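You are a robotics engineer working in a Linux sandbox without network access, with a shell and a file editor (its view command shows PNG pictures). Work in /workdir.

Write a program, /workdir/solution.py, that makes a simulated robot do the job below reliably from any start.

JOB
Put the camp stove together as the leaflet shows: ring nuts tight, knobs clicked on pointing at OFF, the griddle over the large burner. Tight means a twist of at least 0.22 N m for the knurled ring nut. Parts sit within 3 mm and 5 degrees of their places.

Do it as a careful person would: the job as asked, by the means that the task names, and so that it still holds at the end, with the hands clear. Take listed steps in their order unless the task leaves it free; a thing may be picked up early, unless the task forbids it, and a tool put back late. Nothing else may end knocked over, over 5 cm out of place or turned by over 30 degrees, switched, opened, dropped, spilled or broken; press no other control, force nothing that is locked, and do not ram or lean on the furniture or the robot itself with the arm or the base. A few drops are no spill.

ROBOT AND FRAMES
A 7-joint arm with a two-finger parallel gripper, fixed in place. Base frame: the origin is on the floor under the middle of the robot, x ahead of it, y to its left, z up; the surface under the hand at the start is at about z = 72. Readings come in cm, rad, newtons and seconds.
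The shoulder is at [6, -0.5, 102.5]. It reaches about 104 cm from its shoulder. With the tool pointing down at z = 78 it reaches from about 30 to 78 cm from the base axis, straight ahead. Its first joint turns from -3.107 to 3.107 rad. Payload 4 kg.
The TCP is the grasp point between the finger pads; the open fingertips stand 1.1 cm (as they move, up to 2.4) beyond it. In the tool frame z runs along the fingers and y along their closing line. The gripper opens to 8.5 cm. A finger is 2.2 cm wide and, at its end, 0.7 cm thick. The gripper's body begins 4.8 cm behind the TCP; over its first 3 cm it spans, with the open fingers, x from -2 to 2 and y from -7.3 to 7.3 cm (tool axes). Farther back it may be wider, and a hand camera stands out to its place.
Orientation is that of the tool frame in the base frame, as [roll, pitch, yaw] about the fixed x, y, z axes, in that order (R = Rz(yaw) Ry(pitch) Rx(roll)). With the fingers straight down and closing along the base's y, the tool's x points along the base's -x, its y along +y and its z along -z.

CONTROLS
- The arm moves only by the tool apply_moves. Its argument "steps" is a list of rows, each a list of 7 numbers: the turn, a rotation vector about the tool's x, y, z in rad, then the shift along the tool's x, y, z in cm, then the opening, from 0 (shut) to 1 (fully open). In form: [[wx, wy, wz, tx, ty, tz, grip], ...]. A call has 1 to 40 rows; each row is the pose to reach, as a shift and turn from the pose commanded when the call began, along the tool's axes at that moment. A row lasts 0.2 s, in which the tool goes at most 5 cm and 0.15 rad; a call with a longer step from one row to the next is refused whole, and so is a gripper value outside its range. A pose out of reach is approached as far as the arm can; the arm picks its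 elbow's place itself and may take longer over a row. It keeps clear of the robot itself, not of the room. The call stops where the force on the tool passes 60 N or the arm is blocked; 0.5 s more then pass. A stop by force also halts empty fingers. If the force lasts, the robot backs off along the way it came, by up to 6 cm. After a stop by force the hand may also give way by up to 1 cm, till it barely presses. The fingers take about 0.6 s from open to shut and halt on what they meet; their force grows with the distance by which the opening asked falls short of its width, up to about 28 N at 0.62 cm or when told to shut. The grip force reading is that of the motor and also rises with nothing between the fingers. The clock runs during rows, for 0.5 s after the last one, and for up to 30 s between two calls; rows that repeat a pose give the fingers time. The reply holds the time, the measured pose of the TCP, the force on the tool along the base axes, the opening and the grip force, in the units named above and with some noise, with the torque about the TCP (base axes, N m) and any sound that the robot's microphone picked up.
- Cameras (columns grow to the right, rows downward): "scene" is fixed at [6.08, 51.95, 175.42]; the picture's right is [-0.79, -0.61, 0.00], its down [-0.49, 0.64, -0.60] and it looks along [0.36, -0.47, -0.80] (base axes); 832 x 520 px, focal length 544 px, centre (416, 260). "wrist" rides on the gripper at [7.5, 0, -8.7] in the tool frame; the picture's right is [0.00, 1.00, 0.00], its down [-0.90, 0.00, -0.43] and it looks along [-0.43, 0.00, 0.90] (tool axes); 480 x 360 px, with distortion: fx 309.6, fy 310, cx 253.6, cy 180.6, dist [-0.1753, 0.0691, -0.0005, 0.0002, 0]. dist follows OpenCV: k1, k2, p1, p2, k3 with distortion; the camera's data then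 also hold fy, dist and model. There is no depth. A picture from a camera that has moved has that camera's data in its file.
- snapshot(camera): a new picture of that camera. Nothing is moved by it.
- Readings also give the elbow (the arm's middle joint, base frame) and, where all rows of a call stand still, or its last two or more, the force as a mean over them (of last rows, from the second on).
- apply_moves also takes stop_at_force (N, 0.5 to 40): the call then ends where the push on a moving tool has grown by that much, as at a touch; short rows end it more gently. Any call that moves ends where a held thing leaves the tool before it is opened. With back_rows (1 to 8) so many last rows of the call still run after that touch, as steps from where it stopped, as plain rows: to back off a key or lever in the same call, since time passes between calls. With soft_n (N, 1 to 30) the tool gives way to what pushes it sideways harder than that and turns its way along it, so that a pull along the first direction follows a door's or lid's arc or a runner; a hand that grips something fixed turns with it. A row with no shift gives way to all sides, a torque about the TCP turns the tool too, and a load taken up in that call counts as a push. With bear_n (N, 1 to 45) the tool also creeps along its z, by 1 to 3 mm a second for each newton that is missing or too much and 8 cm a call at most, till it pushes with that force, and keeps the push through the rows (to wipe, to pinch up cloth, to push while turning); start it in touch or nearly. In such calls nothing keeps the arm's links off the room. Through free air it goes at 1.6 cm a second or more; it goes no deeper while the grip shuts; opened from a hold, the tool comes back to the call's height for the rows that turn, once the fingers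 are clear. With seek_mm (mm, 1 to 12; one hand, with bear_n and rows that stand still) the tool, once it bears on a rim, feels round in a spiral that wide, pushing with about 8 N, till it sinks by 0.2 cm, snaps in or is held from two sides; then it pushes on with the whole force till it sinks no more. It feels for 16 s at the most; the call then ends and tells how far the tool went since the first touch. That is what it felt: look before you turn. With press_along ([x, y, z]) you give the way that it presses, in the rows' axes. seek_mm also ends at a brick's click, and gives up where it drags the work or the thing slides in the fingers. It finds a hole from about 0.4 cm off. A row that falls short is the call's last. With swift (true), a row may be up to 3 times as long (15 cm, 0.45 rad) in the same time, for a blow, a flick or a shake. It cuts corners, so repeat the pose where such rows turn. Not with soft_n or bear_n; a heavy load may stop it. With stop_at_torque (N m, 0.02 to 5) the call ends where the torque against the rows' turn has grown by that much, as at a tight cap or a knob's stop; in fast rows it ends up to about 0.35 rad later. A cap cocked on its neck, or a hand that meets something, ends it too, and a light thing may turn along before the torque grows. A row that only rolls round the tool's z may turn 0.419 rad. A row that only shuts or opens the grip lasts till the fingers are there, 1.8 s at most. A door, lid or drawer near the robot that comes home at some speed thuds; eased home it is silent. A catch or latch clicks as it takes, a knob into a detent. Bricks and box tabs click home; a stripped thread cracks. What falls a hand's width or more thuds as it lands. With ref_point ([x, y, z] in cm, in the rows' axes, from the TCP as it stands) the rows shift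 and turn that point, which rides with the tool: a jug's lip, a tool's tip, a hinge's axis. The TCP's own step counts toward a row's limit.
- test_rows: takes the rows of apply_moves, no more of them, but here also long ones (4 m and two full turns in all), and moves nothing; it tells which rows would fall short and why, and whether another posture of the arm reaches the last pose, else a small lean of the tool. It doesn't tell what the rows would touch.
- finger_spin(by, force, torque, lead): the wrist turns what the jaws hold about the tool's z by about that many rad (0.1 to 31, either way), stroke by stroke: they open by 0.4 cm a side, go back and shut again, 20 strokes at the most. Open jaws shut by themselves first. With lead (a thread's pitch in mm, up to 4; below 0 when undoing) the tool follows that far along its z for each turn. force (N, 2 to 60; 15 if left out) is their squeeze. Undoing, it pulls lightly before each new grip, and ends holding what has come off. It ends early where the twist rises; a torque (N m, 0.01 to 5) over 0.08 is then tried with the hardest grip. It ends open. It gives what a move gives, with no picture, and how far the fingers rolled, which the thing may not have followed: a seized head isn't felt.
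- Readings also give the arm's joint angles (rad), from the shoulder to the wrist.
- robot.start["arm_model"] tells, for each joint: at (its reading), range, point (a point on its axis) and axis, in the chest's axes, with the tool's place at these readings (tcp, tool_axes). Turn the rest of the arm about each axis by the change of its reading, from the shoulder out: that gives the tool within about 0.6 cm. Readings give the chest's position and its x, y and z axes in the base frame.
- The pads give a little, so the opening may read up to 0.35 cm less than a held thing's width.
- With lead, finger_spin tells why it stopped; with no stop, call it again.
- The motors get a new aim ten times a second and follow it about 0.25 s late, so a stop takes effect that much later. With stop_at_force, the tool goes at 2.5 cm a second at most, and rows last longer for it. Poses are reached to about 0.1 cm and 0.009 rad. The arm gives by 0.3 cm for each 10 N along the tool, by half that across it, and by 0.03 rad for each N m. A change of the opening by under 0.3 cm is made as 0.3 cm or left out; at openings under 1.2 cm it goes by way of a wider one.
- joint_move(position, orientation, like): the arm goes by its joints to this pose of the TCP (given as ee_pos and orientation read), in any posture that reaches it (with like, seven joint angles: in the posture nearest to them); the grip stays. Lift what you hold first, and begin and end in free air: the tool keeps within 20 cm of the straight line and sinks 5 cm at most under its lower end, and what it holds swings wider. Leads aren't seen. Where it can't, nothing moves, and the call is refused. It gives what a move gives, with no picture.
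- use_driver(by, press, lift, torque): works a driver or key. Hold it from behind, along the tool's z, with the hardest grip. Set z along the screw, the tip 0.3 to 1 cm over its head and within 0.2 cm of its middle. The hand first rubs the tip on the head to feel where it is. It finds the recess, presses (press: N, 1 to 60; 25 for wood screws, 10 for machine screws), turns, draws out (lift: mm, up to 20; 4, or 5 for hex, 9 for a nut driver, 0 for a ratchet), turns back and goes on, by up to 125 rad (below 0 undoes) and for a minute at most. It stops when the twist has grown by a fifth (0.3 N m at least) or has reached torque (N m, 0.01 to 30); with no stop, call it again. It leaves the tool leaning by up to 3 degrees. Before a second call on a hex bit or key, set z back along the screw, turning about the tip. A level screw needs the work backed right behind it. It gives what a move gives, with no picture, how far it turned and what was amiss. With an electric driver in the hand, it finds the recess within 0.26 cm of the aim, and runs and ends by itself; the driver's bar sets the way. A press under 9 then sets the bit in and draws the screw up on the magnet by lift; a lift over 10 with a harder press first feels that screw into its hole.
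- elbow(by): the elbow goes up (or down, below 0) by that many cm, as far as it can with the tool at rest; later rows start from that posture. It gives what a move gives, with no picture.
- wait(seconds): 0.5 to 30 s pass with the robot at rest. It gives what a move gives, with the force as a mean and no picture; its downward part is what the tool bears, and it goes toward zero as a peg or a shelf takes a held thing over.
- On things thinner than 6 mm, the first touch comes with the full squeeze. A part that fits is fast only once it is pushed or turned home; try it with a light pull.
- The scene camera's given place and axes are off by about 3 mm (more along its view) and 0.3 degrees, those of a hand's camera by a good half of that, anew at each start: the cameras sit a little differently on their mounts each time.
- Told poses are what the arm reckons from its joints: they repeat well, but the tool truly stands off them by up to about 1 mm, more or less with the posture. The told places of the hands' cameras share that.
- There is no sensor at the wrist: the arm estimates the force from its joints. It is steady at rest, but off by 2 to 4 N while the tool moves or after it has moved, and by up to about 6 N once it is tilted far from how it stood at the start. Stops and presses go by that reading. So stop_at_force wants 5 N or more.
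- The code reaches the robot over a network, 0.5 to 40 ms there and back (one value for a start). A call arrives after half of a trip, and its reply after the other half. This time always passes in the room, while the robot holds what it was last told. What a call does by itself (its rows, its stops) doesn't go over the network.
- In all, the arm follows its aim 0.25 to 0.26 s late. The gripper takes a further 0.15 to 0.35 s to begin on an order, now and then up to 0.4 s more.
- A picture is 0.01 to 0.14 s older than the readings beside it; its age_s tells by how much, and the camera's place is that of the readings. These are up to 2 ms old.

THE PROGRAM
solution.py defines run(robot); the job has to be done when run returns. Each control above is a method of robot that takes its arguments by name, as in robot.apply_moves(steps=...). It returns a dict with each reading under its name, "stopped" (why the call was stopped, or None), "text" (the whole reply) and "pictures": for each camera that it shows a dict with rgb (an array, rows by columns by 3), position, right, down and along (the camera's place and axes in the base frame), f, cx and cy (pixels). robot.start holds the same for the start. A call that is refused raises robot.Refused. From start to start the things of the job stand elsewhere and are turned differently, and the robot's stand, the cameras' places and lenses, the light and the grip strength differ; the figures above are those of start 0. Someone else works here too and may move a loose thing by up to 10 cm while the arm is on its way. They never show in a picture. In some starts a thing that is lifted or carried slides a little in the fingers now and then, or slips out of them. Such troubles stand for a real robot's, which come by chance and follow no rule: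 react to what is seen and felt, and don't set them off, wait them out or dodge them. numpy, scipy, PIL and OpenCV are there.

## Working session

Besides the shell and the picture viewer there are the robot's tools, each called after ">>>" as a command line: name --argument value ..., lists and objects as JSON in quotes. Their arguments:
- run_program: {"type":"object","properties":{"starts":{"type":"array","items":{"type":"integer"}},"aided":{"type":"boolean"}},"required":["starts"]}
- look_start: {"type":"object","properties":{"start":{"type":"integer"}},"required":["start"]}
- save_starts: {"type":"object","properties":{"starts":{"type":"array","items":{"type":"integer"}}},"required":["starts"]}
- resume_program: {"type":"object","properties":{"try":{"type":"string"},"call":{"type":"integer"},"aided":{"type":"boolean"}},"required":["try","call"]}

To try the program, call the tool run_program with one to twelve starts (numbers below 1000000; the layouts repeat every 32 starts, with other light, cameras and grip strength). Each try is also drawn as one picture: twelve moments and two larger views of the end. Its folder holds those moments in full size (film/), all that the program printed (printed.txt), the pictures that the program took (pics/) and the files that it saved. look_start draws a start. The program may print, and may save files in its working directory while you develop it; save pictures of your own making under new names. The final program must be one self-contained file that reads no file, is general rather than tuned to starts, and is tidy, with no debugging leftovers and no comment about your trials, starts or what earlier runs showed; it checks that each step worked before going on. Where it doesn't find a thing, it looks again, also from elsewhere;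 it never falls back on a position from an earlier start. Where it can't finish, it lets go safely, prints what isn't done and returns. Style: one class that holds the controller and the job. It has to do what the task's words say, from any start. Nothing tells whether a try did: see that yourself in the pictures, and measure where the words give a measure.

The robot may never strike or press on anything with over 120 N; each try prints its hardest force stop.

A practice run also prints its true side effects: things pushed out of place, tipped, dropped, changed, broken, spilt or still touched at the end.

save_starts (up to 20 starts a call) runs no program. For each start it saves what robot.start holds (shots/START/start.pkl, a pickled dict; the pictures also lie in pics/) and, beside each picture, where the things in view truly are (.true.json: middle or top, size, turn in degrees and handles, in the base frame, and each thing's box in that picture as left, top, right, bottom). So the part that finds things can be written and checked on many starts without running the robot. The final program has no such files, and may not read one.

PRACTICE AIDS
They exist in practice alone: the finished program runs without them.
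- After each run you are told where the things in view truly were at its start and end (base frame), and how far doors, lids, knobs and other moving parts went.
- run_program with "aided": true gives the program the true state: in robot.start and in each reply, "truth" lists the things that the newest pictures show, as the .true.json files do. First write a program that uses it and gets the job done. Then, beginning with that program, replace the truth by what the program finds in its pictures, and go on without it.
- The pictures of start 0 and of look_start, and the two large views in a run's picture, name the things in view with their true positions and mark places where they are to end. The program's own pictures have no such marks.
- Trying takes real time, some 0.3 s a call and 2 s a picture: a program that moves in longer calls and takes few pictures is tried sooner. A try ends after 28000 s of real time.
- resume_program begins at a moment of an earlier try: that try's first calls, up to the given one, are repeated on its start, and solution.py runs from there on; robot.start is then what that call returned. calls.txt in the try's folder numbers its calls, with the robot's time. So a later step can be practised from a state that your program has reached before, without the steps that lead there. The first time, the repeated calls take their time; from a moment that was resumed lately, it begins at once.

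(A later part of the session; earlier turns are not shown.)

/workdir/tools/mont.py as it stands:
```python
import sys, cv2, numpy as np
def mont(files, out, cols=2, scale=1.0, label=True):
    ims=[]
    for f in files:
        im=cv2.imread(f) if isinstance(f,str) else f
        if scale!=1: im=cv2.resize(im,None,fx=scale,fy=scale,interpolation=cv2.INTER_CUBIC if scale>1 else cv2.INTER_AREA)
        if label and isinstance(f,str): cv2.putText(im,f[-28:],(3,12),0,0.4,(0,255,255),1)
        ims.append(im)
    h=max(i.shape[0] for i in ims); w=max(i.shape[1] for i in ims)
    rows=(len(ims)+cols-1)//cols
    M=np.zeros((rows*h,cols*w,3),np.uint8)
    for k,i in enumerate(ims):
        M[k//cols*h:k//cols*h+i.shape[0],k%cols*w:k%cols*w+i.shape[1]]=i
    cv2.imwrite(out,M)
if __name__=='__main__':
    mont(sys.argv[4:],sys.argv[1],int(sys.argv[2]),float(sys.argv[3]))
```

>>> run_program --starts '[147,148,149,150,151,152,153,154,155,156]'

```text
start 147: the program ran to its end; ended at 1213 s after 494 calls; force stops 0; side effects: none; picture: runs/029_start147/film.png
truly, at the start (base frame, cm): camp stove body middle [59.6, 10.0, 75.9], turned -89.0 degrees; drip bowl middle [88.0, 13.7, 72.7], turned -69.0 degrees; large burner cup middle [43.5, 11.8, 73.2], turned -37.0 degrees; large flame ring middle [48.1, -17.5, 72.7], turned 23.0 degrees; large burner top middle [50.1, 58.2, 72.6], turned -154.0 degrees; pan support middle [84.7, 33.7, 75.3], turned -101.0 degrees; drip bowl middle [75.4, -24.5, 72.7], turned -15.0 degrees; small burner cup middle [60.2, -18.0, 73.2], turned -75.0 degrees; small flame ring middle [65.9, -24.0, 72.7], turned -91.0 degrees; small burner top middle [49.7, -26.0, 72.6], turned -165.0 degrees; pan support middle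 [73.4, 53.6, 75.3], turned 101.0 degrees; short wind shield middle [74.2, 10.5, 78.0], turned -90.0 degrees; short wind shield middle [74.1, -4.3, 78.0], turned -90.0 degrees; long wind shield middle [78.4, 3.1, 78.0], turned -90.0 degrees; pitta griddle middle [57.9, 34.7, 73.8], turned 15.0 degrees; knurled ring nut middle [45.0, -4.2, 72.5], turned -107.0 degrees
truly, at the end (base frame, cm): camp stove body middle [59.6, 10.0, 75.9], turned -89.0 degrees; drip bowl middle [60.6, 2.9, 77.7], turned 175.0 degrees; pan support middle [60.6, 2.9, 80.3], turned -179.0 degrees; drip bowl middle [60.5, 17.2, 77.7], turned 16.0 degrees; small burner cup middle [60.7, 2.8, 79.8], turned -44.0 degrees; small flame ring middle [60.8, 2.8, 81.2], turned -58.0 degrees; small burner top middle [60.7, 2.8, 82.0], turned -134.0 degrees; pan support middle [60.5, 17.3, 80.3], turned 1.0 degrees; short wind shield middle [60.9, 24.3, 82.0], turned 1.0 degrees; short wind shield middle [61.2, -4.0, 82.0], turned 1.0 degrees; long wind shield middle [67.5, 10.0, 82.0], turned -89.0 degrees; pitta griddle middle [60.5, 17.2, 84.7], turned 91.0 degrees; knurled ring nut middle [60.7, 2.8, 77.8], turned -108.0 degrees; control knob middle [51.3, 13.9, 78.4], turned -89.0 degrees; control knob middle [51.4, 5.9, 78.4], turned -89.0 degrees; slotted shield stand middle [77.6, 3.1, 73.4], turned -91.0 degrees
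66 s1 MISHAP in pick : the fingers did not close on the drip bowl
91 s1 MISHAP in pick : the fingers did not close on the drip bowl
316 s11 MISHAP in pick : a move was stopped: stopped in row 5: the held thing left the tool; the commanded pose is now
fitted 18, 3 notes

start 148: the program ran to its end; ended at 1247 s after 518 calls; force stops 0; side effects: none; picture: runs/029_start148/film.png
truly, at the start (base frame, cm): camp stove body middle [38.0, -3.5, 75.9], turned 86.0 degrees; drip bowl middle [59.6, -28.0, 72.7], turned -73.0 degrees; large burner cup middle [42.8, -57.5, 73.2], turned 9.0 degrees; large flame ring middle [36.2, -38.3, 72.7], turned 6.0 degrees; large burner top middle [44.8, 35.4, 72.6], turned -88.0 degrees; pan support middle [57.0, 18.5, 75.3], turned -90.0 degrees; drip bowl middle [56.9, -51.9, 72.7], turned 105.0 degrees; small burner cup middle [44.8, -34.9, 73.2], turned -76.0 degrees; small flame ring middle [33.7, -30.5, 72.7], turned -110.0 degrees; small burner top middle [33.9, -49.4, 72.6], turned -44.0 degrees; pan support middle [57.3, 34.7, 75.3], turned -120.0 degrees; short wind shield middle [60.0, 3.3, 78.0], turned -65.0 degrees; short wind shield middle [66.3, -10.1, 78.0], turned -65.0 degrees; long wind shield middle [66.9, -1.6, 78.0], turned -65.0 degrees; pitta griddle middle [40.5, 21.0, 73.8], turned -89.0 degrees; knurled ring nut middle [37.1, -24.1, 72.5], turned 26.0 degrees
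truly, at the end (base frame, cm): camp stove body middle [38.0, -3.6, 75.9], turned 86.0 degrees; drip bowl middle [37.5, 3.6, 77.7], turned -47.0 degrees; pan support middle [37.5, 3.7, 80.3], turned -94.0 degrees; drip bowl middle [36.5, -10.7, 77.7], turned 57.0 degrees; small burner cup middle [37.4, 3.7, 79.8], turned -20.0 degrees; small flame ring middle [37.3, 3.8, 81.2], turned -49.0 degrees; small burner top middle [37.3, 3.8, 82.0], turned -6.0 degrees; pan support middle [36.5, -10.7, 80.3], turned 176.0 degrees; short wind shield middle [35.6, -17.4, 82.0], turned -4.0 degrees; short wind shield middle [37.5, 10.7, 82.0], turned -4.0 degrees; long wind shield middle [29.8, -2.9, 82.0], turned -94.0 degrees; pitta griddle middle [36.5, -10.7, 84.7], turned 86.0 degrees; knurled ring nut middle [37.5, 3.7, 77.8], turned 81.0 degrees; control knob middle [45.9, -8.1, 78.4], turned 86.0 degrees; control knob middle [46.4, -0.1, 78.4], turned 87.0 degrees
Stopped, because a move was stopped: stopped in row 1: the arm was blocked (arm near the robot's body); the commanded pose is now the measured one. Not fitted: long wind shield
56 s0 MISHAP in put_on/lower/check_hold : the drip bowl has slipped out
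293 s9 MISHAP in put_on : a move was stopped: stopped in row 7: the held thing left the tool; the commanded pose is n
503 s17 MISHAP in put_on/sits_at/measure_shield/look_at : the arm fell short of a pose
506 s17 MISHAP in recover : a move was stopped: stopped in row 3: the arm was blocked (arm near the robot's body); the
507 s17 MISHAP in recover : a move was stopped: stopped in row 2: the arm was blocked (arm near the robot's body); the
fitted 17, 15 notes

start 149: the program ran to its end; ended at 1130 s after 451 calls; force stops 0; side effects: none; picture: runs/029_start149/film.png
truly, at the start (base frame, cm): camp stove body middle [49.6, 10.0, 75.9], turned -90.0 degrees; drip bowl middle [65.2, -14.3, 72.7], turned -93.0 degrees; large burner cup middle [48.9, -11.0, 73.2], turned -33.0 degrees; large flame ring middle [37.3, -35.9, 72.7], turned -56.0 degrees; large burner top middle [46.9, 50.0, 72.6], turned -98.0 degrees; pan support middle [76.0, 29.4, 75.3], turned 102.0 degrees; drip bowl middle [56.5, -27.7, 72.7], turned -91.0 degrees; small burner cup middle [52.2, -41.5, 73.2], turned -99.0 degrees; small flame ring middle [47.0, -18.7, 72.7], turned -99.0 degrees; small burner top middle [42.5, -25.4, 72.6], turned -5.0 degrees; pan support middle [72.4, 48.7, 75.3], turned 64.0 degrees; short wind shield middle [67.4, 14.9, 78.0], turned -96.0 degrees; short wind shield middle [65.9, 0.2, 78.0], turned -96.0 degrees; long wind shield middle [70.8, 7.1, 78.0], turned -96.0 degrees; pitta griddle middle [53.8, 33.9, 73.8], turned -178.0 degrees; knurled ring nut middle [35.2, -7.9, 72.5], turned 4.0 degrees
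truly, at the end (base frame, cm): camp stove body middle [49.6, 10.0, 75.9], turned -90.0 degrees; drip bowl middle [50.7, 17.2, 77.7], turned -61.0 degrees; pan support middle [50.6, 17.2, 80.3], turned 90.0 degrees; drip bowl middle [50.6, 2.9, 77.7], turned -61.0 degrees; small burner cup middle [50.6, 2.8, 79.8], turned -136.0 degrees; small burner top middle [50.6, 2.8, 82.0], turned 26.0 degrees; pan support middle [50.6, 3.0, 80.3], turned 91.0 degrees; short wind shield middle [51.0, 23.8, 82.0], turned 0.0 degrees; short wind shield middle [51.0, -4.0, 82.0], turned 0.0 degrees; long wind shield middle [57.8, 10.1, 82.0], turned -90.0 degrees; pitta griddle middle [50.6, 17.3, 84.7], turned -90.0 degrees; knurled ring nut middle [50.6, 2.8, 77.8], turned 61.0 degrees; control knob middle [41.4, 14.0, 78.4], turned -91.0 degrees; control knob middle [41.4, 6.0, 78.4], turned -90.0 degrees; slotted shield stand middle [69.0, 7.3, 73.4], turned -96.0 degrees
162 s5 MISHAP in put_on : a move was stopped: stopped in row 20: the held thing left the tool; the commanded pose is 
fitted 18, 1 notes

start 150: the program ran to its end; ended at 1045 s after 418 calls; force stops 0; side effects: none; picture: runs/029_start150/film.png
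truly, at the start (base frame, cm): camp stove body middle [43.2, 0.2, 75.9], turned -92.0 degrees; drip bowl middle [62.9, -22.7, 72.7], turned -109.0 degrees; large burner cup middle [31.4, -34.9, 73.2], turned 9.0 degrees; large flame ring middle [32.4, -43.3, 72.7], turned 67.0 degrees; large burner top middle [38.9, 46.8, 72.6], turned -33.0 degrees; pan support middle [61.6, 28.3, 75.3], turned -126.0 degrees; drip bowl middle [55.4, -43.9, 72.7], turned -118.0 degrees; small burner cup middle [29.4, -23.2, 73.2], turned 158.0 degrees; small flame ring middle [44.6, -33.9, 72.7], turned -83.0 degrees; small burner top middle [37.9, -27.1, 72.6], turned 23.0 degrees; pan support middle [52.8, 47.1, 75.3], turned 166.0 degrees; short wind shield middle [63.2, 10.0, 78.0], turned -100.0 degrees; short wind shield middle [60.6, -4.6, 78.0], turned -100.0 degrees; long wind shield middle [66.1, 2.0, 78.0], turned -100.0 degrees; pitta griddle middle [44.2, 26.4, 73.8], turned -83.0 degrees; knurled ring nut middle [36.1, -19.6, 72.5], turned -59.0 degrees
truly, at the end (base frame, cm): camp stove body middle [43.2, 0.2, 75.9], turned -92.0 degrees; drip bowl middle [43.9, -7.1, 77.7], turned 143.0 degrees; large burner cup middle [44.6, 7.3, 79.8], turned 97.0 degrees; pan support middle [44.0, -7.2, 80.3], turned 178.0 degrees; drip bowl middle [44.6, 7.2, 77.7], turned -70.0 degrees; small burner cup middle [44.0, -7.1, 79.8], turned -164.0 degrees; small burner top middle [44.1, -7.1, 82.0], turned 51.0 degrees; pan support middle [44.5, 7.3, 80.3], turned 178.0 degrees; short wind shield middle [45.1, 14.1, 82.0], turned -2.0 degrees; short wind shield middle [44.0, -13.9, 82.0], turned -2.0 degrees; long wind shield middle [51.4, -0.1, 82.0], turned -92.0 degrees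; pitta griddle middle [44.5, 7.3, 84.7], turned -92.0 degrees; control knob middle [35.2, 4.5, 78.4], turned -93.0 degrees; knurled ring nut middle [44.5, 7.3, 77.8], turned 78.0 degrees; control knob middle [34.9, -3.5, 78.4], turned -92.0 degrees; slotted shield stand middle [64.6, 2.2, 73.4], turned -100.0 degrees
fitted 18, 0 notes

start 151: the program ran to its end; ended at 1042 s after 414 calls; force stops 0; side effects: none; picture: runs/029_start151/film.png
truly, at the start (base frame, cm): camp stove body middle [29.1, 44.0, 75.9], turned -41.0 degrees; drip bowl middle [56.8, 43.2, 72.7], turned -147.0 degrees; large burner cup middle [51.5, 21.3, 73.2], turned -32.0 degrees; large flame ring middle [39.7, 10.3, 72.7], turned -149.0 degrees; large burner top middle [12.6, 79.8, 72.6], turned -102.0 degrees; pan support middle [23.7, 71.1, 75.3], turned -45.0 degrees; drip bowl middle [53.6, 7.8, 72.7], turned -1.0 degrees; small burner cup middle [70.0, 23.8, 73.2], turned 110.0 degrees; small flame ring middle [56.2, 29.7, 72.7], turned 74.0 degrees; small burner top middle [43.9, 28.4, 72.6], turned -166.0 degrees; pan support middle [-2.4, 77.4, 75.3], turned -112.0 degrees; short wind shield middle [34.7, 61.7, 78.0], turned -33.0 degrees; short wind shield middle [47.2, 53.7, 78.0], turned -33.0 degrees; long wind shield middle [43.2, 61.3, 78.0], turned -33.0 degrees; pitta griddle middle [8.8, 63.3, 73.8], turned -65.0 degrees; knurled ring nut middle [39.8, 20.5, 72.5], turned -83.0 degrees
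truly, at the end (base frame, cm): camp stove body middle [29.1, 44.0, 75.9], turned -41.0 degrees; drip bowl middle [35.2, 40.0, 77.7], turned 173.0 degrees; large burner cup middle [24.3, 49.5, 79.8], turned 14.0 degrees; pan support middle [35.2, 40.0, 80.3], turned -41.0 degrees; drip bowl middle [24.3, 49.4, 77.7], turned 17.0 degrees; small burner cup middle [35.2, 40.1, 79.8], turned 145.0 degrees; small burner top middle [35.3, 40.2, 82.0], turned -145.0 degrees; pan support middle [24.2, 49.4, 80.3], turned -131.0 degrees; short wind shield middle [19.4, 54.3, 82.0], turned 49.0 degrees; short wind shield middle [40.6, 35.9, 82.0], turned 49.0 degrees; long wind shield middle [34.5, 50.1, 82.0], turned -41.0 degrees; pitta griddle middle [24.3, 49.4, 84.7], turned -41.0 degrees; knurled ring nut middle [35.2, 40.0, 77.8], turned -47.0 degrees; control knob middle [20.7, 40.4, 78.4], turned -41.0 degrees; knurled ring nut middle [24.3, 49.4, 77.8], turned -11.0 degrees; control knob middle [26.8, 35.2, 78.4], turned -41.0 degrees
fitted 18, 0 notes

start 152: the program ran to its end; ended at 1054 s after 415 calls; force stops 0; side effects: none; picture: runs/029_start152/film.png
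truly, at the start (base frame, cm): camp stove body middle [36.6, 34.4, 75.9], turned -46.0 degrees; drip bowl middle [68.5, 28.6, 72.7], turned 134.0 degrees; large burner cup middle [73.3, 8.9, 73.2], turned 85.0 degrees; large flame ring middle [64.5, -4.7, 72.7], turned -138.0 degrees; large burner top middle [12.5, 67.5, 72.6], turned 38.0 degrees; pan support middle [39.3, 63.1, 75.3], turned 74.0 degrees; drip bowl middle [80.6, 17.6, 72.7], turned 34.0 degrees; small burner cup middle [56.2, 12.7, 73.2], turned 145.0 degrees; small flame ring middle [67.4, 16.0, 72.7], turned 61.0 degrees; small burner top middle [61.3, 7.5, 72.6], turned 75.0 degrees; pan support middle [22.7, 76.5, 75.3], turned 1.0 degrees; short wind shield middle [49.3, 51.3, 78.0], turned -60.0 degrees; short wind shield middle [56.6, 38.4, 78.0], turned -60.0 degrees; long wind shield middle [56.6, 47.0, 78.0], turned -60.0 degrees; pitta griddle middle [17.9, 48.8, 73.8], turned -45.0 degrees; knurled ring nut middle [47.4, 14.6, 72.5], turned 36.0 degrees
truly, at the end (base frame, cm): camp stove body middle [36.6, 34.4, 75.9], turned -46.0 degrees; drip bowl middle [32.3, 40.4, 77.7], turned 163.0 degrees; large burner cup middle [32.3, 40.3, 79.8], turned 157.0 degrees; pan support middle [32.3, 40.3, 80.3], turned 44.0 degrees; drip bowl middle [42.3, 29.9, 77.7], turned 49.0 degrees; small burner top middle [42.2, 29.9, 82.0], turned 105.0 degrees; pan support middle [42.2, 30.0, 80.3], turned -45.0 degrees; short wind shield middle [27.8, 45.6, 82.0], turned 44.0 degrees; short wind shield middle [47.3, 25.3, 82.0], turned 44.0 degrees; long wind shield middle [42.5, 40.1, 82.0], turned -46.0 degrees; pitta griddle middle [32.2, 40.3, 84.7], turned -46.0 degrees; knurled ring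 nut middle [32.3, 40.3, 77.8], turned 65.0 degrees; control knob middle [27.9, 31.6, 78.4], turned -46.0 degrees; control knob middle [33.4, 25.9, 78.4], turned -46.0 degrees; slotted shield stand middle [55.0, 46.0, 73.4], turned -60.0 degrees
fitted 18, 0 notes

start 153: the program ran to its end; ended at 1188 s after 480 calls; force stops 0; side effects: none; picture: runs/029_start153/film.png
truly, at the start (base frame, cm): camp stove body middle [34.5, 42.5, 75.9], turned -42.0 degrees; drip bowl middle [62.0, 40.9, 72.7], turned -49.0 degrees; large burner cup middle [59.2, 26.3, 73.2], turned -87.0 degrees; large flame ring middle [50.6, 19.0, 72.7], turned -9.0 degrees; large burner top middle [2.2, 51.0, 72.6], turned -48.0 degrees; pan support middle [33.1, 76.3, 75.3], turned -7.0 degrees; drip bowl middle [71.7, 31.4, 72.7], turned 47.0 degrees; small burner cup middle [48.4, 9.2, 73.2], turned -59.0 degrees; small flame ring middle [64.3, 20.7, 72.7], turned -39.0 degrees; small burner top middle [74.0, 18.6, 72.6], turned 19.0 degrees; pan support middle [16.6, 81.8, 75.3], turned -129.0 degrees; short wind shield middle [41.5, 59.9, 78.0], turned -29.0 degrees; short wind shield middle [54.4, 52.7, 78.0], turned -29.0 degrees; long wind shield middle [50.0, 60.0, 78.0], turned -29.0 degrees; pitta griddle middle [17.5, 60.6, 73.8], turned -35.0 degrees; knurled ring nut middle [41.7, 14.8, 72.5], turned 40.0 degrees
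truly, at the end (base frame, cm): camp stove body middle [34.5, 42.5, 75.9], turned -42.0 degrees; drip bowl middle [40.4, 38.5, 77.7], turned -91.0 degrees; large burner cup middle [29.8, 48.0, 79.8], turned -24.0 degrees; pan support middle [29.8, 48.0, 80.3], turned 48.0 degrees; drip bowl middle [29.7, 48.1, 77.7], turned 78.0 degrees; small burner top middle [40.5, 38.3, 82.0], turned 57.0 degrees; pan support middle [40.5, 38.5, 80.3], turned 138.0 degrees; short wind shield middle [24.9, 52.8, 82.0], turned 48.0 degrees; short wind shield middle [45.8, 34.2, 82.0], turned 48.0 degrees; long wind shield middle [39.9, 48.7, 82.0], turned -42.0 degrees; pitta griddle middle [29.7, 48.0, 84.7], turned -42.0 degrees; control knob middle [26.0, 39.0, 78.4], turned -43.0 degrees; knurled ring nut middle [29.8, 48.0, 77.8], turned -2.0 degrees; control knob middle [32.0, 33.7, 78.4], turned -42.0 degrees; slotted shield stand middle [49.0, 58.1, 73.4], turned -29.0 degrees
1 s0 REFUSED joint_move it found no way there; nothing moved
51 s0 MISHAP in put_on : the drip bowl cannot be put on as it is held
190 s5 MISHAP in pick : a move was stopped: stopped in row 5: the held thing left the tool; the commanded pose is now
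191 s5 MISHAP in recover : a move was stopped: stopped in row 1: the held thing left the tool; the commanded pose is 
fitted 18, 4 notes

start 154: the program ran to its end; ended at 1091 s after 445 calls; force stops 0; side effects: none; picture: runs/029_start154/film.png
truly, at the start (base frame, cm): camp stove body middle [38.6, 38.6, 75.9], turned -45.0 degrees; drip bowl middle [65.7, 33.0, 72.7], turned -41.0 degrees; large burner cup middle [36.8, 17.9, 73.2], turned -134.0 degrees; large flame ring middle [60.0, 13.1, 72.7], turned -173.0 degrees; large burner top middle [2.5, 62.6, 72.6], turned 104.0 degrees; pan support middle [30.8, 64.0, 75.3], turned -45.0 degrees; drip bowl middle [78.6, 5.7, 72.7], turned -120.0 degrees; small burner cup middle [44.4, 11.7, 73.2], turned -132.0 degrees; small flame ring middle [67.1, 18.1, 72.7], turned 17.0 degrees; small burner top middle [75.7, 19.5, 72.6], turned -46.0 degrees; pan support middle [23.6, 77.3, 75.3], turned -24.0 degrees; short wind shield middle [44.7, 58.4, 78.0], turned -54.0 degrees; short wind shield middle [53.4, 46.4, 78.0], turned -54.0 degrees; long wind shield middle [52.5, 54.8, 78.0], turned -54.0 degrees; pitta griddle middle [19.1, 52.6, 73.8], turned -62.0 degrees; knurled ring nut middle [57.1, 26.2, 72.5], turned -14.0 degrees
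truly, at the end (base frame, cm): camp stove body middle [38.6, 38.6, 75.9], turned -45.0 degrees; drip bowl middle [34.3, 44.3, 77.7], turned -57.0 degrees; pan support middle [44.3, 34.3, 80.3], turned -45.0 degrees; drip bowl middle [44.3, 34.2, 77.7], turned -105.0 degrees; small flame ring middle [44.5, 34.3, 81.2], turned 52.0 degrees; small burner top middle [44.5, 34.2, 82.0], turned -16.0 degrees; pan support middle [34.2, 44.3, 80.3], turned -45.0 degrees; short wind shield middle [29.7, 49.4, 82.0], turned 45.0 degrees; short wind shield middle [49.5, 29.7, 82.0], turned 45.0 degrees; long wind shield middle [44.5, 44.4, 82.0], turned -45.0 degrees; pitta griddle middle [34.1, 44.4, 84.7], turned -45.0 degrees; control knob middle [30.0, 35.6, 78.4], turned -45.0 degrees; knurled ring nut middle [34.2, 44.4, 77.8], turned -145.0 degrees; control knob middle [35.7, 30.0, 78.4], turned -45.0 degrees; slotted shield stand middle [51.0, 53.8, 73.4], turned -54.0 degrees
70 s1 MISHAP in put_on : the drip bowl cannot be put on as it is held
fitted 18, 1 notes

start 155: the program ran to its end; ended at 1116 s after 424 calls; force stops 0; side effects: none; picture: runs/029_start155/film.png
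truly, at the start (base frame, cm): camp stove body middle [44.7, 5.6, 75.9], turned -90.0 degrees; drip bowl middle [62.6, -17.6, 72.7], turned 50.0 degrees; large burner cup middle [34.8, -37.8, 73.2], turned -18.0 degrees; large flame ring middle [30.2, -22.9, 72.7], turned 108.0 degrees; large burner top middle [28.3, 27.0, 72.6], turned 12.0 degrees; pan support middle [73.6, 2.8, 75.3], turned -90.0 degrees; drip bowl middle [58.3, -38.0, 72.7], turned -42.0 degrees; small burner cup middle [37.6, -17.2, 73.2], turned -175.0 degrees; small flame ring middle [52.2, -26.8, 72.7], turned 52.0 degrees; small burner top middle [41.4, -44.9, 72.6], turned -170.0 degrees; pan support middle [62.3, 27.0, 75.3], turned -1.0 degrees; short wind shield middle [59.1, 13.0, 78.0], turned -91.0 degrees; short wind shield middle [59.0, -1.8, 78.0], turned -91.0 degrees; long wind shield middle [63.2, 5.6, 78.0], turned -91.0 degrees; pitta griddle middle [40.8, 29.3, 73.8], turned -101.0 degrees; knurled ring nut middle [30.0, -9.8, 72.5], turned -45.0 degrees
truly, at the end (base frame, cm): camp stove body middle [44.6, 5.6, 75.9], turned -90.0 degrees; drip bowl middle [45.8, -1.5, 77.7], turned -54.0 degrees; large burner cup middle [45.6, 12.9, 79.8], turned 72.0 degrees; large flame ring middle [45.6, 13.0, 81.2], turned -176.0 degrees; large burner top middle [45.7, 12.9, 82.0], turned -25.0 degrees; pan support middle [59.0, 7.4, 80.9], turned -88.0 degrees; drip bowl middle [45.7, 12.8, 77.7], turned 3.0 degrees; small burner cup middle [45.7, -1.6, 79.8], turned -147.0 degrees; small flame ring middle [45.7, -1.7, 81.2], turned 83.0 degrees; small burner top middle [45.6, -1.6, 82.0], turned -140.0 degrees; pan support middle [45.6, 12.7, 80.3], turned 180.0 degrees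; short wind shield middle [59.2, 13.5, 78.0], turned -91.0 degrees; short wind shield middle [59.1, -1.7, 78.0], turned -91.0 degrees; long wind shield middle [63.6, 5.6, 78.0], turned -91.0 degrees; pitta griddle middle [40.8, 29.3, 73.8], turned -101.0 degrees; knurled ring nut middle [45.6, 12.8, 77.8], turned -14.0 degrees
Stopped, because no pan support was found. Not fitted: pan support, knob, knob, griddle, short wind shield, short wind shield, long wind shield
85 s2 MISHAP in pick/confirm : the ring nut is not where it was
235 s8 MISHAP in put_on/lower : a move was stopped: stopped in row 5: the held thing left the tool; the commanded pos
280 s10 MISHAP in put_on : a move was stopped: stopped in row 20: the held thing left the tool; the commanded pose is 
307 s10 MISHAP in put_on : a move was stopped: stopped in row 21: the held thing left the tool; the commanded pose is 
fitted 11, 4 notes

start 156: the program ran to its end; ended at 191 s after 92 calls; force stops 0; side effects: none; picture: runs/029_start156/film.png
truly, at the start (base frame, cm): camp stove body middle [35.6, -19.5, 75.9], turned -137.0 degrees; drip bowl middle [9.5, -64.1, 72.7], turned -52.0 degrees; large burner cup middle [13.0, -36.6, 73.2], turned 158.0 degrees; large flame ring middle [19.7, -47.6, 72.7], turned -136.0 degrees; large burner top middle [72.2, 0.5, 72.6], turned -138.0 degrees; pan support middle [64.0, -16.6, 75.3], turned -135.0 degrees; drip bowl middle [22.3, -69.2, 72.7], turned -120.0 degrees; small burner cup middle [32.2, -53.9, 73.2], turned -141.0 degrees; small flame ring middle [28.3, -60.4, 72.7], turned -138.0 degrees; small burner top middle [-1.5, -42.4, 72.6], turned 131.0 degrees; pan support middle [81.8, -18.7, 75.3], turned -121.0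 degrees; short wind shield middle [52.5, -27.2, 78.0], turned -108.0 degrees; short wind shield middle [48.0, -41.3, 78.0], turned -108.0 degrees; long wind shield middle [54.2, -35.6, 78.0], turned -108.0 degrees; pitta griddle middle [51.6, 0.8, 73.8], turned -135.0 degrees; knurled ring nut middle [13.7, -27.3, 72.5], turned -123.0 degrees
truly, at the end (base frame, cm): camp stove body middle [35.6, -19.5, 75.9], turned -137.0 degrees; drip bowl middle [9.5, -64.1, 72.7], turned -52.0 degrees; large burner cup middle [13.0, -36.6, 73.2], turned 158.0 degrees; large flame ring middle [19.7, -47.6, 72.7], turned -136.0 degrees; large burner top middle [72.2, 0.5, 72.6], turned -138.0 degrees; pan support middle [64.0, -16.6, 75.3], turned -135.0 degrees; drip bowl middle [22.3, -69.2, 72.7], turned -120.0 degrees; small burner cup middle [32.2, -53.9, 73.2], turned -141.0 degrees; small flame ring middle [28.3, -60.4, 72.7], turned -138.0 degrees; small burner top middle [-1.5, -42.4, 72.6], turned 131.0 degrees; pan support middle [81.8, -18.7, 75.3], turned -121.0 degrees; short wind shield middle [52.5, -27.2, 78.0], turned -108.0 degrees; short wind shield middle [48.0, -41.3, 78.0], turned -108.0 degrees; long wind shield middle [54.2, -35.6, 78.0], turned -108.0 degrees; pitta griddle middle [51.6, 0.8, 73.8], turned -135.0 degrees; knurled ring nut middle [13.7, -27.3, 72.5], turned -123.0 degrees
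Stopped, because no drip bowl was found. Not fitted: drip bowl, drip bowl, ring nut, ring nut, large burner cup, small burner cup, large flame ring, small flame ring, large burner top, small burner top, pan support, pan support, knob, knob, griddle, short wind shield, short wind shield, long wind shield
fitted 0, 0 notes
```

```bash
cd /workdir; cut -c1-420 runs/029_start156/log.txt | head -40; cat tools/h.py; cat tools/v.py
```

```text
[  18   24.9] find_stove [0.31 0.32 0.29 0.3  0.51 0.29 0.33 0.31]
[  30   43.1]   gap 0.48
[  30   43.1]   gap 0.23
[  30   43.1] find_rack [0.36 0.34 0.31 0.26 0.4  0.37 0.36 0.34]
[  31   43.1] find_leaflet [0.14 0.15 0.21 0.15 0.14 0.14 0.14 0.13]
[  43   97.4] calibrate [0.72, 0.88, 0.88]
[  43   97.4] survey cpu 54 stove [ 35.25 -19.2   77.  ] -137.2 mount [ 0.21  0.01 -0.02] [ 0.2  0.2 -0.2] rack [ 52.3  -34.55] -107 leaflet [ 37.69 -66.97] -136
[  43   97.4]     0 []
[  43   97.4] STEP 0 drip bowl
[  89  181.9]   stray hunt drip bowl m0.15 t39 [ 13.35 -36.91  74.37] 
[  92  190.6] END fitted 0 cpu 72
import sys, glob, pickle, json, time
sys.path.insert(0,'/workdir/tools')
exec(''.join(open(f).read() for f in sorted(glob.glob('/workdir/src/[0-8]*.py'))))
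from mont import mont
np.set_printoptions(precision=2,suppress=True,linewidth=170)
def rec(run,n): return pickle.load(open(glob.glob(f'{run}/v_{n:03d}_*.pkl')[0],'rb'))
def loadv(run,n,mount=np.eye(4)):
    r=rec(run,n); v=make_view(r['pic'],mount); v.r=r; v.raw=r['pic']['rgb']
    v.tool=shift(*r['p']); v.tool[:3,:3]=r['R']
    if 'dist' in r['pic']:
        for h in finger_hulls(r['width']): blank_out(v,carry(v.tool,h))
    return v
def truth(s): return json.load(open(f'/workdir/shots/{s%32}/pics/000_scene.true.json'))['things']
def show(v,items=(),scale=2,mask=False,texts=()):
    im=cv2.resize(v.raw[...,::-1],None,fx=scale,fy=scale,interpolation=cv2.INTER_CUBIC)
    if mask:
        m=cv2.resize(v.clear,None,fx=scale,fy=scale)<.5; im[m,0]=200
    for o in items:
        vis=((v.pose[:3,3]-o[:,:3])*o[:,6:]).sum(1)>0
        for u in (project(v,o[vis,:3])+.5)*scale-.5:
            if np.all(np.abs(u)<1e4): cv2.circle(im,(int(u[0]*16),int(u[1]*16)),12,(255,0,255),-1,cv2.LINE_AA,4)
    for p,t in texts:
        u=project(v,p)*scale; cv2.putText(im,t,(int(u[0]),int(u[1])),0,.45,(0,255,255),1)
    return im
import io as _io, functools, os
KINDS={k.name:k for k in ROUND_KINDS+[SHORT_SHIELD,LONG_SHIELD]}
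class _U(pickle.Unpickler):
    def persistent_load(self,n): return KINDS[n]
@functools.lru_cache(None)
def metas(run):
    m=pickle.load(open(f'/workdir/runs/{run}/meta.pkl','rb'))
    keys=sorted(k for k in m if isinstance(k,int))
    fs=sorted((f for f in glob.glob(f'/workdir/runs/{run}/pics/*.png') if not os.path.basename(f).startswith('000_')),key=lambda f:int(os.path.basename(f).split('_')[0]))
    for k,f in zip(keys,fs[-len(keys):]): m[k]['file']=f
    return {k:m[k] for k in keys}
class Fake:
    start=dict(ee_pos=[43,0,110],orientation=[PI,0,0],width=8.5,**{'joint angles':[0]*7})
def load(run,n,mount=None):
    m=metas(run)[n]; pic=json.load(open(m['file'][:-3]+'json')); pic['rgb']=cv2.imread(m['file'])[...,::-1]
    wrist='dist' in pic
    v=make_view(pic,(m['mount'] if mount is None else mount) if wrist else np.eye(4)); v.raw=pic['rgb']; v.tool=m['tool']; v.m=m; v.n=n; v.pic=pic
    if wrist:
        for h in finger_hulls(m['width']): blank_out(v,carry(v.tool,h))
    v.job=StoveAssembler(Fake())
    if m['state']: vars(v.job).update(_U(_io.BytesIO(m['state'])).load())
    return v
def label(im,t):
    im=np.ascontiguousarray(im); cv2.putText(im,t,(4,16),0,.55,(0,255,255),1); return im
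# v.py cols scale run:n ...   shows pictures with the model drawn in
exec(open('/workdir/tools/h.py').read())
ims=[]
for a in sys.argv[3:]:
    run,ns=a.split(':')
    for n in ns.split(','):
        n=max(k for k in metas(run) if k<=int(n)); v=load(run,int(n)); j=v.job; items=[]
        if os.environ.get('O','1')=='1':
            items=[placed(p.pose,p.kind.outline) for p in j.loose_parts()+j.shields]
            if j.held is not None: items.append(placed(v.tool@j.held.pose,j.held.kind.outline))
        ims.append(label(show(v,items,float(sys.argv[2])),f"{run[4:]} {n} {v.m['where']}"))
mont(ims,'/workdir/tmp/a.png',int(sys.argv[1]),1)
```

View /workdir/runs/029_start156/film.png

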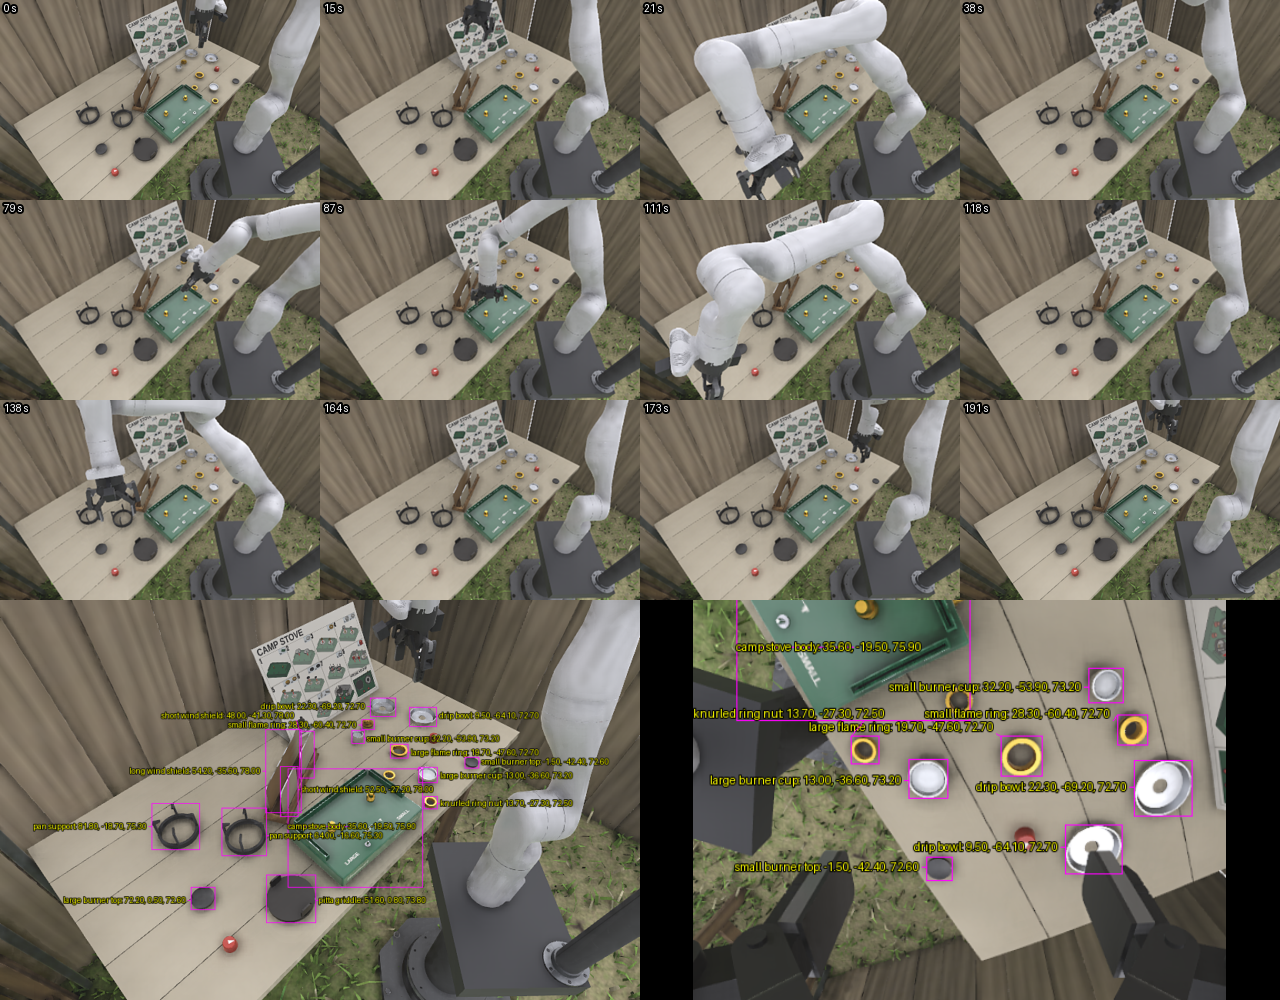

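```bash
cd /workdir && cat src/30_vision.py
```

```text
# ------------------------------------------------------------------ vision

def make_view(picture, mount):
    """A picture with its camera; mount corrects the told place of the camera."""
    told = shift(*picture['position'])
    u, _, vt = np.linalg.svd(np.array([picture['right'], picture['down'], picture['along']], float).T)
    told[:3, :3] = u @ vt
    rgb = cv2.GaussianBlur(np.asarray(picture['rgb'], np.float32), (0, 0), 0.7)
    clear = np.zeros(rgb.shape[:2], np.float32)
    clear[3:-3, 3:-3] = 1
    return SimpleNamespace(
        rgb=rgb, tone=np.sqrt(rgb / rgb.mean()), clear=clear, fields={}, told=told, pose=told @ mount,
        focal=np.array([picture['f'], picture.get('fy', picture['f'])]),
        centre=np.array([picture['cx'], picture['cy']]) - 0.5, lens=picture.get('dist', (0.0,) * 5))


def project(view, points):
    local = (points - view.pose[:3, 3]) @ view.pose[:3, :3]
    depth = np.maximum(local[..., 2], 0.3 * np.hypot(local[..., 0], local[..., 1]) + 1e-6)
    x, y = local[..., 0] / depth, local[..., 1] / depth
    k1, k2, p1, p2, k3 = view.lens
    r2 = x * x + y * y
    gain = 1 + r2 * (k1 + r2 * (k2 + r2 * k3))
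    return np.stack([x * gain + 2 * p1 * x * y + p2 * (r2 + 2 * x * x),
                     y * gain + 2 * p2 * x * y + p1 * (r2 + 2 * y * y)], -1) * view.focal + view.centre


def sample(image, pixels, method=cv2.INTER_LINEAR):
    """Image values at the given pixels; zero outside the picture."""
    grid = np.ascontiguousarray(pixels if pixels.ndim == 3 else pixels[None], np.float32)
    return cv2.remap(image, grid, None, method).reshape(pixels.shape[:-1] + image.shape[2:])


def copy_of(view):
    return SimpleNamespace(**{**vars(view), 'clear': view.clear.copy(), 'fields': {}})


def blank_out(view, points, grow=5):
    """Marks the part of a view that a convex body hides."""
    hull = cv2.convexHull(project(view, points).round().astype(np.int32))
    cv2.fillConvexPoly(view.clear, hull, 0)
    cv2.polylines(view.clear, [hull], True, 0, grow)


def level_grid(middle, half, cell, z):
    steps = np.arange(-half, half, cell)
    x, y = np.meshgrid(middle[0] + steps, middle[1] + steps)
    return np.stack([x, y, np.full_like(x, z)], -1)


def edge_field(tone, faint=0.012):
    """Edge directions as doubled angles, of nearly unit length wherever an edge is distinct."""
    dx, dy = (cv2.Sobel(tone, cv2.CV_32F, *order, scale=0.125) for order in ((1, 0), (0, 1)))
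    xx, yy, xy = (dx * dx).mean(2), (dy * dy).mean(2), (dx * dy).mean(2)
    return np.dstack([xx - yy, 2 * xy]) / (xx + yy + faint ** 2)[..., None]


def image_edges(view, points, directions):
    """The pixels of edge points and the normals of the edges in the picture."""
    pixels = project(view, points)
    along = project(view, points + 0.02 * directions) - pixels
    along /= np.linalg.norm(along, axis=-1, keepdims=True) + 1e-9
    return pixels, np.stack([along[..., 1], -along[..., 0]], -1)


def agreement(views, outline, poses, blur):
    """For each pose, how well the outline agrees with the edges in the views."""
    axes = poses[:, :3, :3].transpose(0, 2, 1)
    points, directions, facing = (outline[:, k:k + 3] @ axes for k in (0, 3, 6))
    points += poses[:, None, :3, 3]
    score = np.zeros(len(poses))
    for view in views:
        if blur not in view.fields:
            view.fields[blur] = cv2.GaussianBlur(edge_field(view.tone) * view.clear[..., None], (0, 0), blur)
        pixels, normal = image_edges(view, points, directions)
        field = sample(view.fields[blur], pixels)
        nx, ny = normal[..., 0], normal[..., 1]
        seen = ((view.pose[:3, 3] - points) * facing).sum(-1) > 0
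        along = field[..., 0] * (nx * nx - ny * ny) + field[..., 1] * 2 * nx * ny
        score += (along * seen).sum(1) / (seen.sum(1) + 1e-9)
    return score


def ranked(views, outline, poses, blur=1.0):
    """The poses, sorted by how well the outline agrees with the edges in the views."""
    poses = np.asarray(poses)
    return poses[np.argsort(-agreement(views, outline, poses, blur))]


def distinct(poses, distance, count):
    """The first few of the poses that lie apart from each other."""
    chosen = []
    for pose in poses[:300]:
        if len(chosen) < count and all(apart(pose, other) > distance for other in chosen):
            chosen.append(pose)
    return chosen


def poses_around(pose, *spans):
    """A grid of poses; each span is (axis from 0 to 5, half width, step) in the pose's own axes."""
    steps = [np.linspace(-half, half, 2 * round(half / step) + 1) for _, half, step in spans]
    grid = np.zeros((math.prod(map(len, steps)), 6))
    grid[:, [span[0] for span in spans]] = np.stack(np.meshgrid(*steps), -1).reshape(len(grid), -1)
    return pose @ nudges(grid)


def match_edges(view, outline, reach):
    """For the visible points of a placed outline: how far off the picture's edge is, in pixels."""
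    points = outline[:, :3]
    pixels, normal = image_edges(view, points, outline[:, 3:6])
    facing = ((view.pose[:3, 3] - points) * outline[:, 6:]).sum(1) > 0
    seen = facing & (sample(view.clear, pixels) > 0.99)
    if not seen.any():
        return None
    points, pixels, normal = points[seen], pixels[seen], normal[seen]
    offsets = np.arange(-reach - 0.75, reach + 0.76, 0.25)
    across = pixels[:, None] + offsets[:, None] * normal[:, None]
    along = (normal[:, ::-1] * (1, -1))[:, None]
    strips = [sample(view.tone, across + k * along, cv2.INTER_CUBIC) for k in (-1, 0, 1)]
    profile = sum(strips) / 3
    slope = np.sqrt(((profile[:, 4:] - profile[:, :-4]) ** 2).mean(2))
    askew = ((strips[2] - strips[0])[:, 3:-3] ** 2).mean(2)
    left, middle, right, offsets = slope[:, :-2], slope[:, 1:-1], slope[:, 2:], offsets[3:-3]
    peaks = np.where((middle >= left) & (middle > right), middle * np.exp(-(offsets / reach) ** 2), 0)
    pick = np.arange(len(points)), peaks.argmax(1)
    left, middle, right = left[pick], middle[pick], right[pick]
    gap = offsets[pick[1]] + 0.125 * np.clip((left - right) / np.minimum(left - 2 * middle + right, -1e-9), -1, 1)
    pull = np.stack([((project(view, points + 0.01 * axis) - pixels) * normal).sum(1) / 0.01
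                     for axis in np.eye(3)], 1)
    return SimpleNamespace(points=points, gap=gap, pull=pull, facing=facing.sum(),
                           trust=(peaks[pick] > 0) * middle ** 2 / (middle ** 2 + askew[pick] + 0.012 ** 2))


def leverage(match, frame):
    """How the matched points move across their edges when they are nudged along a frame's axes."""
    axes = frame[:3, :3]
    return np.c_[match.pull @ axes, np.cross(match.points - frame[:3, 3], match.pull) @ axes]


def fit(views, outline, pose, spread, reach=3.0, mount_spread=(0,) * 6):
    """Fits an outline to the edges in the views.

    spread gives the doubt about the pose along and about its own axes; mount_spread frees the
    camera's mount in the same way. Returns the pose, the share of the visible outline that lies
    on edges (match), the share of the outline that is visible (seen) and the mount's correction.
    """
    spread = np.array([*spread, *mount_spread], float)
    total, mount = np.zeros(12), np.eye(4)
    views = [SimpleNamespace(**vars(view)) for view in views]
    for width in (reach, reach, (reach + 1.5) / 2, 1.5, 1.5, 1.5, 1.5):
        edges = placed(pose, outline)
        found = [(view, match) for view in views for match in [match_edges(view, edges, width)] if match]
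        if not found:
            return SimpleNamespace(pose=pose, match=0.0, seen=0.0, mount=mount)
        rows = np.vstack([np.c_[leverage(match, pose), -leverage(match, view.pose)] for view, match in found])
        rows *= spread
        gap, trust = (np.concatenate([getattr(match, key) for _, match in found]) for key in ('gap', 'trust'))
        step = np.zeros(12)
        for _ in range(3):
            weight = trust / (1 + ((gap - rows @ step) / (0.35 * width)) ** 2)
            step = np.linalg.solve((rows.T * weight) @ rows + np.eye(12), (rows.T * weight) @ gap - total)
        total += step
        pose, remount = pose @ nudge(step[:6] * spread[:6]), nudge(step[6:] * spread[6:])
        mount = mount @ remount
        for view in views:
            view.pose = view.pose @ remount
    return SimpleNamespace(pose=pose, match=float(np.mean(trust / (1 + (gap / 0.9) ** 4))), mount=mount,
                           seen=len(gap) / sum(match.facing for _, match in found))


def colours_at(view, points):
    pixels = project(view, points)
    return sample(view.rgb, pixels)[sample(view.clear, pixels) > 0.99] + 1


def has_colour(ratio, colour):
    """Whether colours, given relative to the table's, are of the one named."""
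    red, green, blue = np.moveaxis(ratio, -1, 0)
    ruddy, grey = green < 0.65 * red, (blue > red) & (green >= 0.65 * red) & (green < 1.5 * red)
    return {'red': ruddy, 'brass': ~ruddy & (blue < 0.75 * red),
            'dark': grey & (green < 0.8), 'silver': grey & (green > 0.66)}[colour]


def looks_like(view, kind, pose):
    """Whether a part at the pose has its kind's colour, and plain table round it."""
    face = colours_at(view, carry(pose, kind.face))
    rim = placed(pose, circle(kind.radius + 1.5, 0.0, FAR))
    behind = ((view.pose[:3, 3] - rim[:, :3]) * rim[:, 6:]).sum(1) > 0
    around = colours_at(view, rim[:, :3] + behind[:, None] * UP * kind.patch[1])
    if min(len(face), len(around)) < 6:
        return False
    pale = around[around.sum(1) >= np.median(around.sum(1))]
    table = np.median(pale, axis=0)
    if np.mean(np.abs(np.log(pale / table)).max(1) < 0.12) < 0.6 or not table[0] > 1.02 * table[2]:
        return False
    return bool(has_colour(np.median(face, axis=0) / table, kind.colour))


def colour_peaks(view, kind, middle, half, cell):
    """Places on the table where a patch of the kind's size and colour stands out."""
    inner, height = kind.patch
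    grid = level_grid(middle, half, cell, TABLE_Z + height)
    pixels = project(view, grid)
    clear = (sample(view.clear, pixels) > 0.99).astype(np.float32)
    channel = np.log(sample(view.rgb, pixels) + 8) @ np.float32(CONTRASTS[kind.colour]) * clear
    size = math.ceil((kind.radius + 1.5) / cell)
    radius = np.hypot(*np.mgrid[-size:size + 1, -size:size + 1]) * cell
    face = (radius >= inner) & (radius <= kind.radius)
    around = ~face & (np.abs(radius - kind.radius) > 0.4) & (radius < kind.radius + 1.5)
    cover, means = 1.0, []
    for zone in (face, around):
        zone = np.float32(zone / zone.sum())
        share = cv2.filter2D(clear, -1, zone)
        means.append(cv2.filter2D(channel, -1, zone) / (share + 1e-6))
        cover = np.minimum(cover, share)
    score = (means[0] - means[1]) * (cover > 0.45)
    peaks = (score == ndimage.maximum_filter(score, size)) & (score > 0.05)
    return grid[peaks][np.argsort(-score[peaks])[:14], :2]


def refine_part(views, kind, pose, slack=0.9):
    """Fits a part that stands upright near the pose, and finds its yaw if it has one."""
    poses = ranked(views, kind.rounds, poses_around(pose, (0, slack, 0.15), (1, slack, 0.15)))
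    found = max((fit(views, kind.rounds, start, (1, 1, 0, 0, 0, 0), 2.0)
                 for start in (pose, *distinct(poses, 0.28, 3))), key=lambda found: found.match)
    if kind.symmetry and found.match > 0.4:
        pose = ranked(views, kind.marks, poses_around(found.pose, (5, PI / kind.symmetry, 0.03)))[0]
        found.pose = fit(views, kind.outline, pose, (1, 1, 0, 0, 0, 0.3), 2.0).pose
    return found


def spot_parts(view, kinds):
    """The round parts that a view may show on the table; a place may get several kinds.

    Those that are not upright have the kind's colour but not its outline.
    """
    eye, gaze = view.pose[:3, 3], view.pose[:3, 2]
    distance = (eye[2] - TABLE_Z) / max(-gaze[2], 0.5)
    parts = []
    for kind in kinds:
        for x, y in colour_peaks(view, kind, eye + gaze * distance, min(distance, 60.0), 0.3):
            if looks_like(view, kind, shift(x, y, TABLE_Z)):
                found = refine_part([view], kind, shift(x, y, TABLE_Z))
                upright = found.match > 0.45 and found.seen > 0.7 and looks_like(view, kind, found.pose)
                weight = found.match ** 2 * found.seen * 50 / np.linalg.norm(found.pose[:3, 3] - eye)
                parts.append(SimpleNamespace(kind=kind, pose=found.pose, match=found.match, upright=upright,
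                                             weight=weight))
    return parts
```

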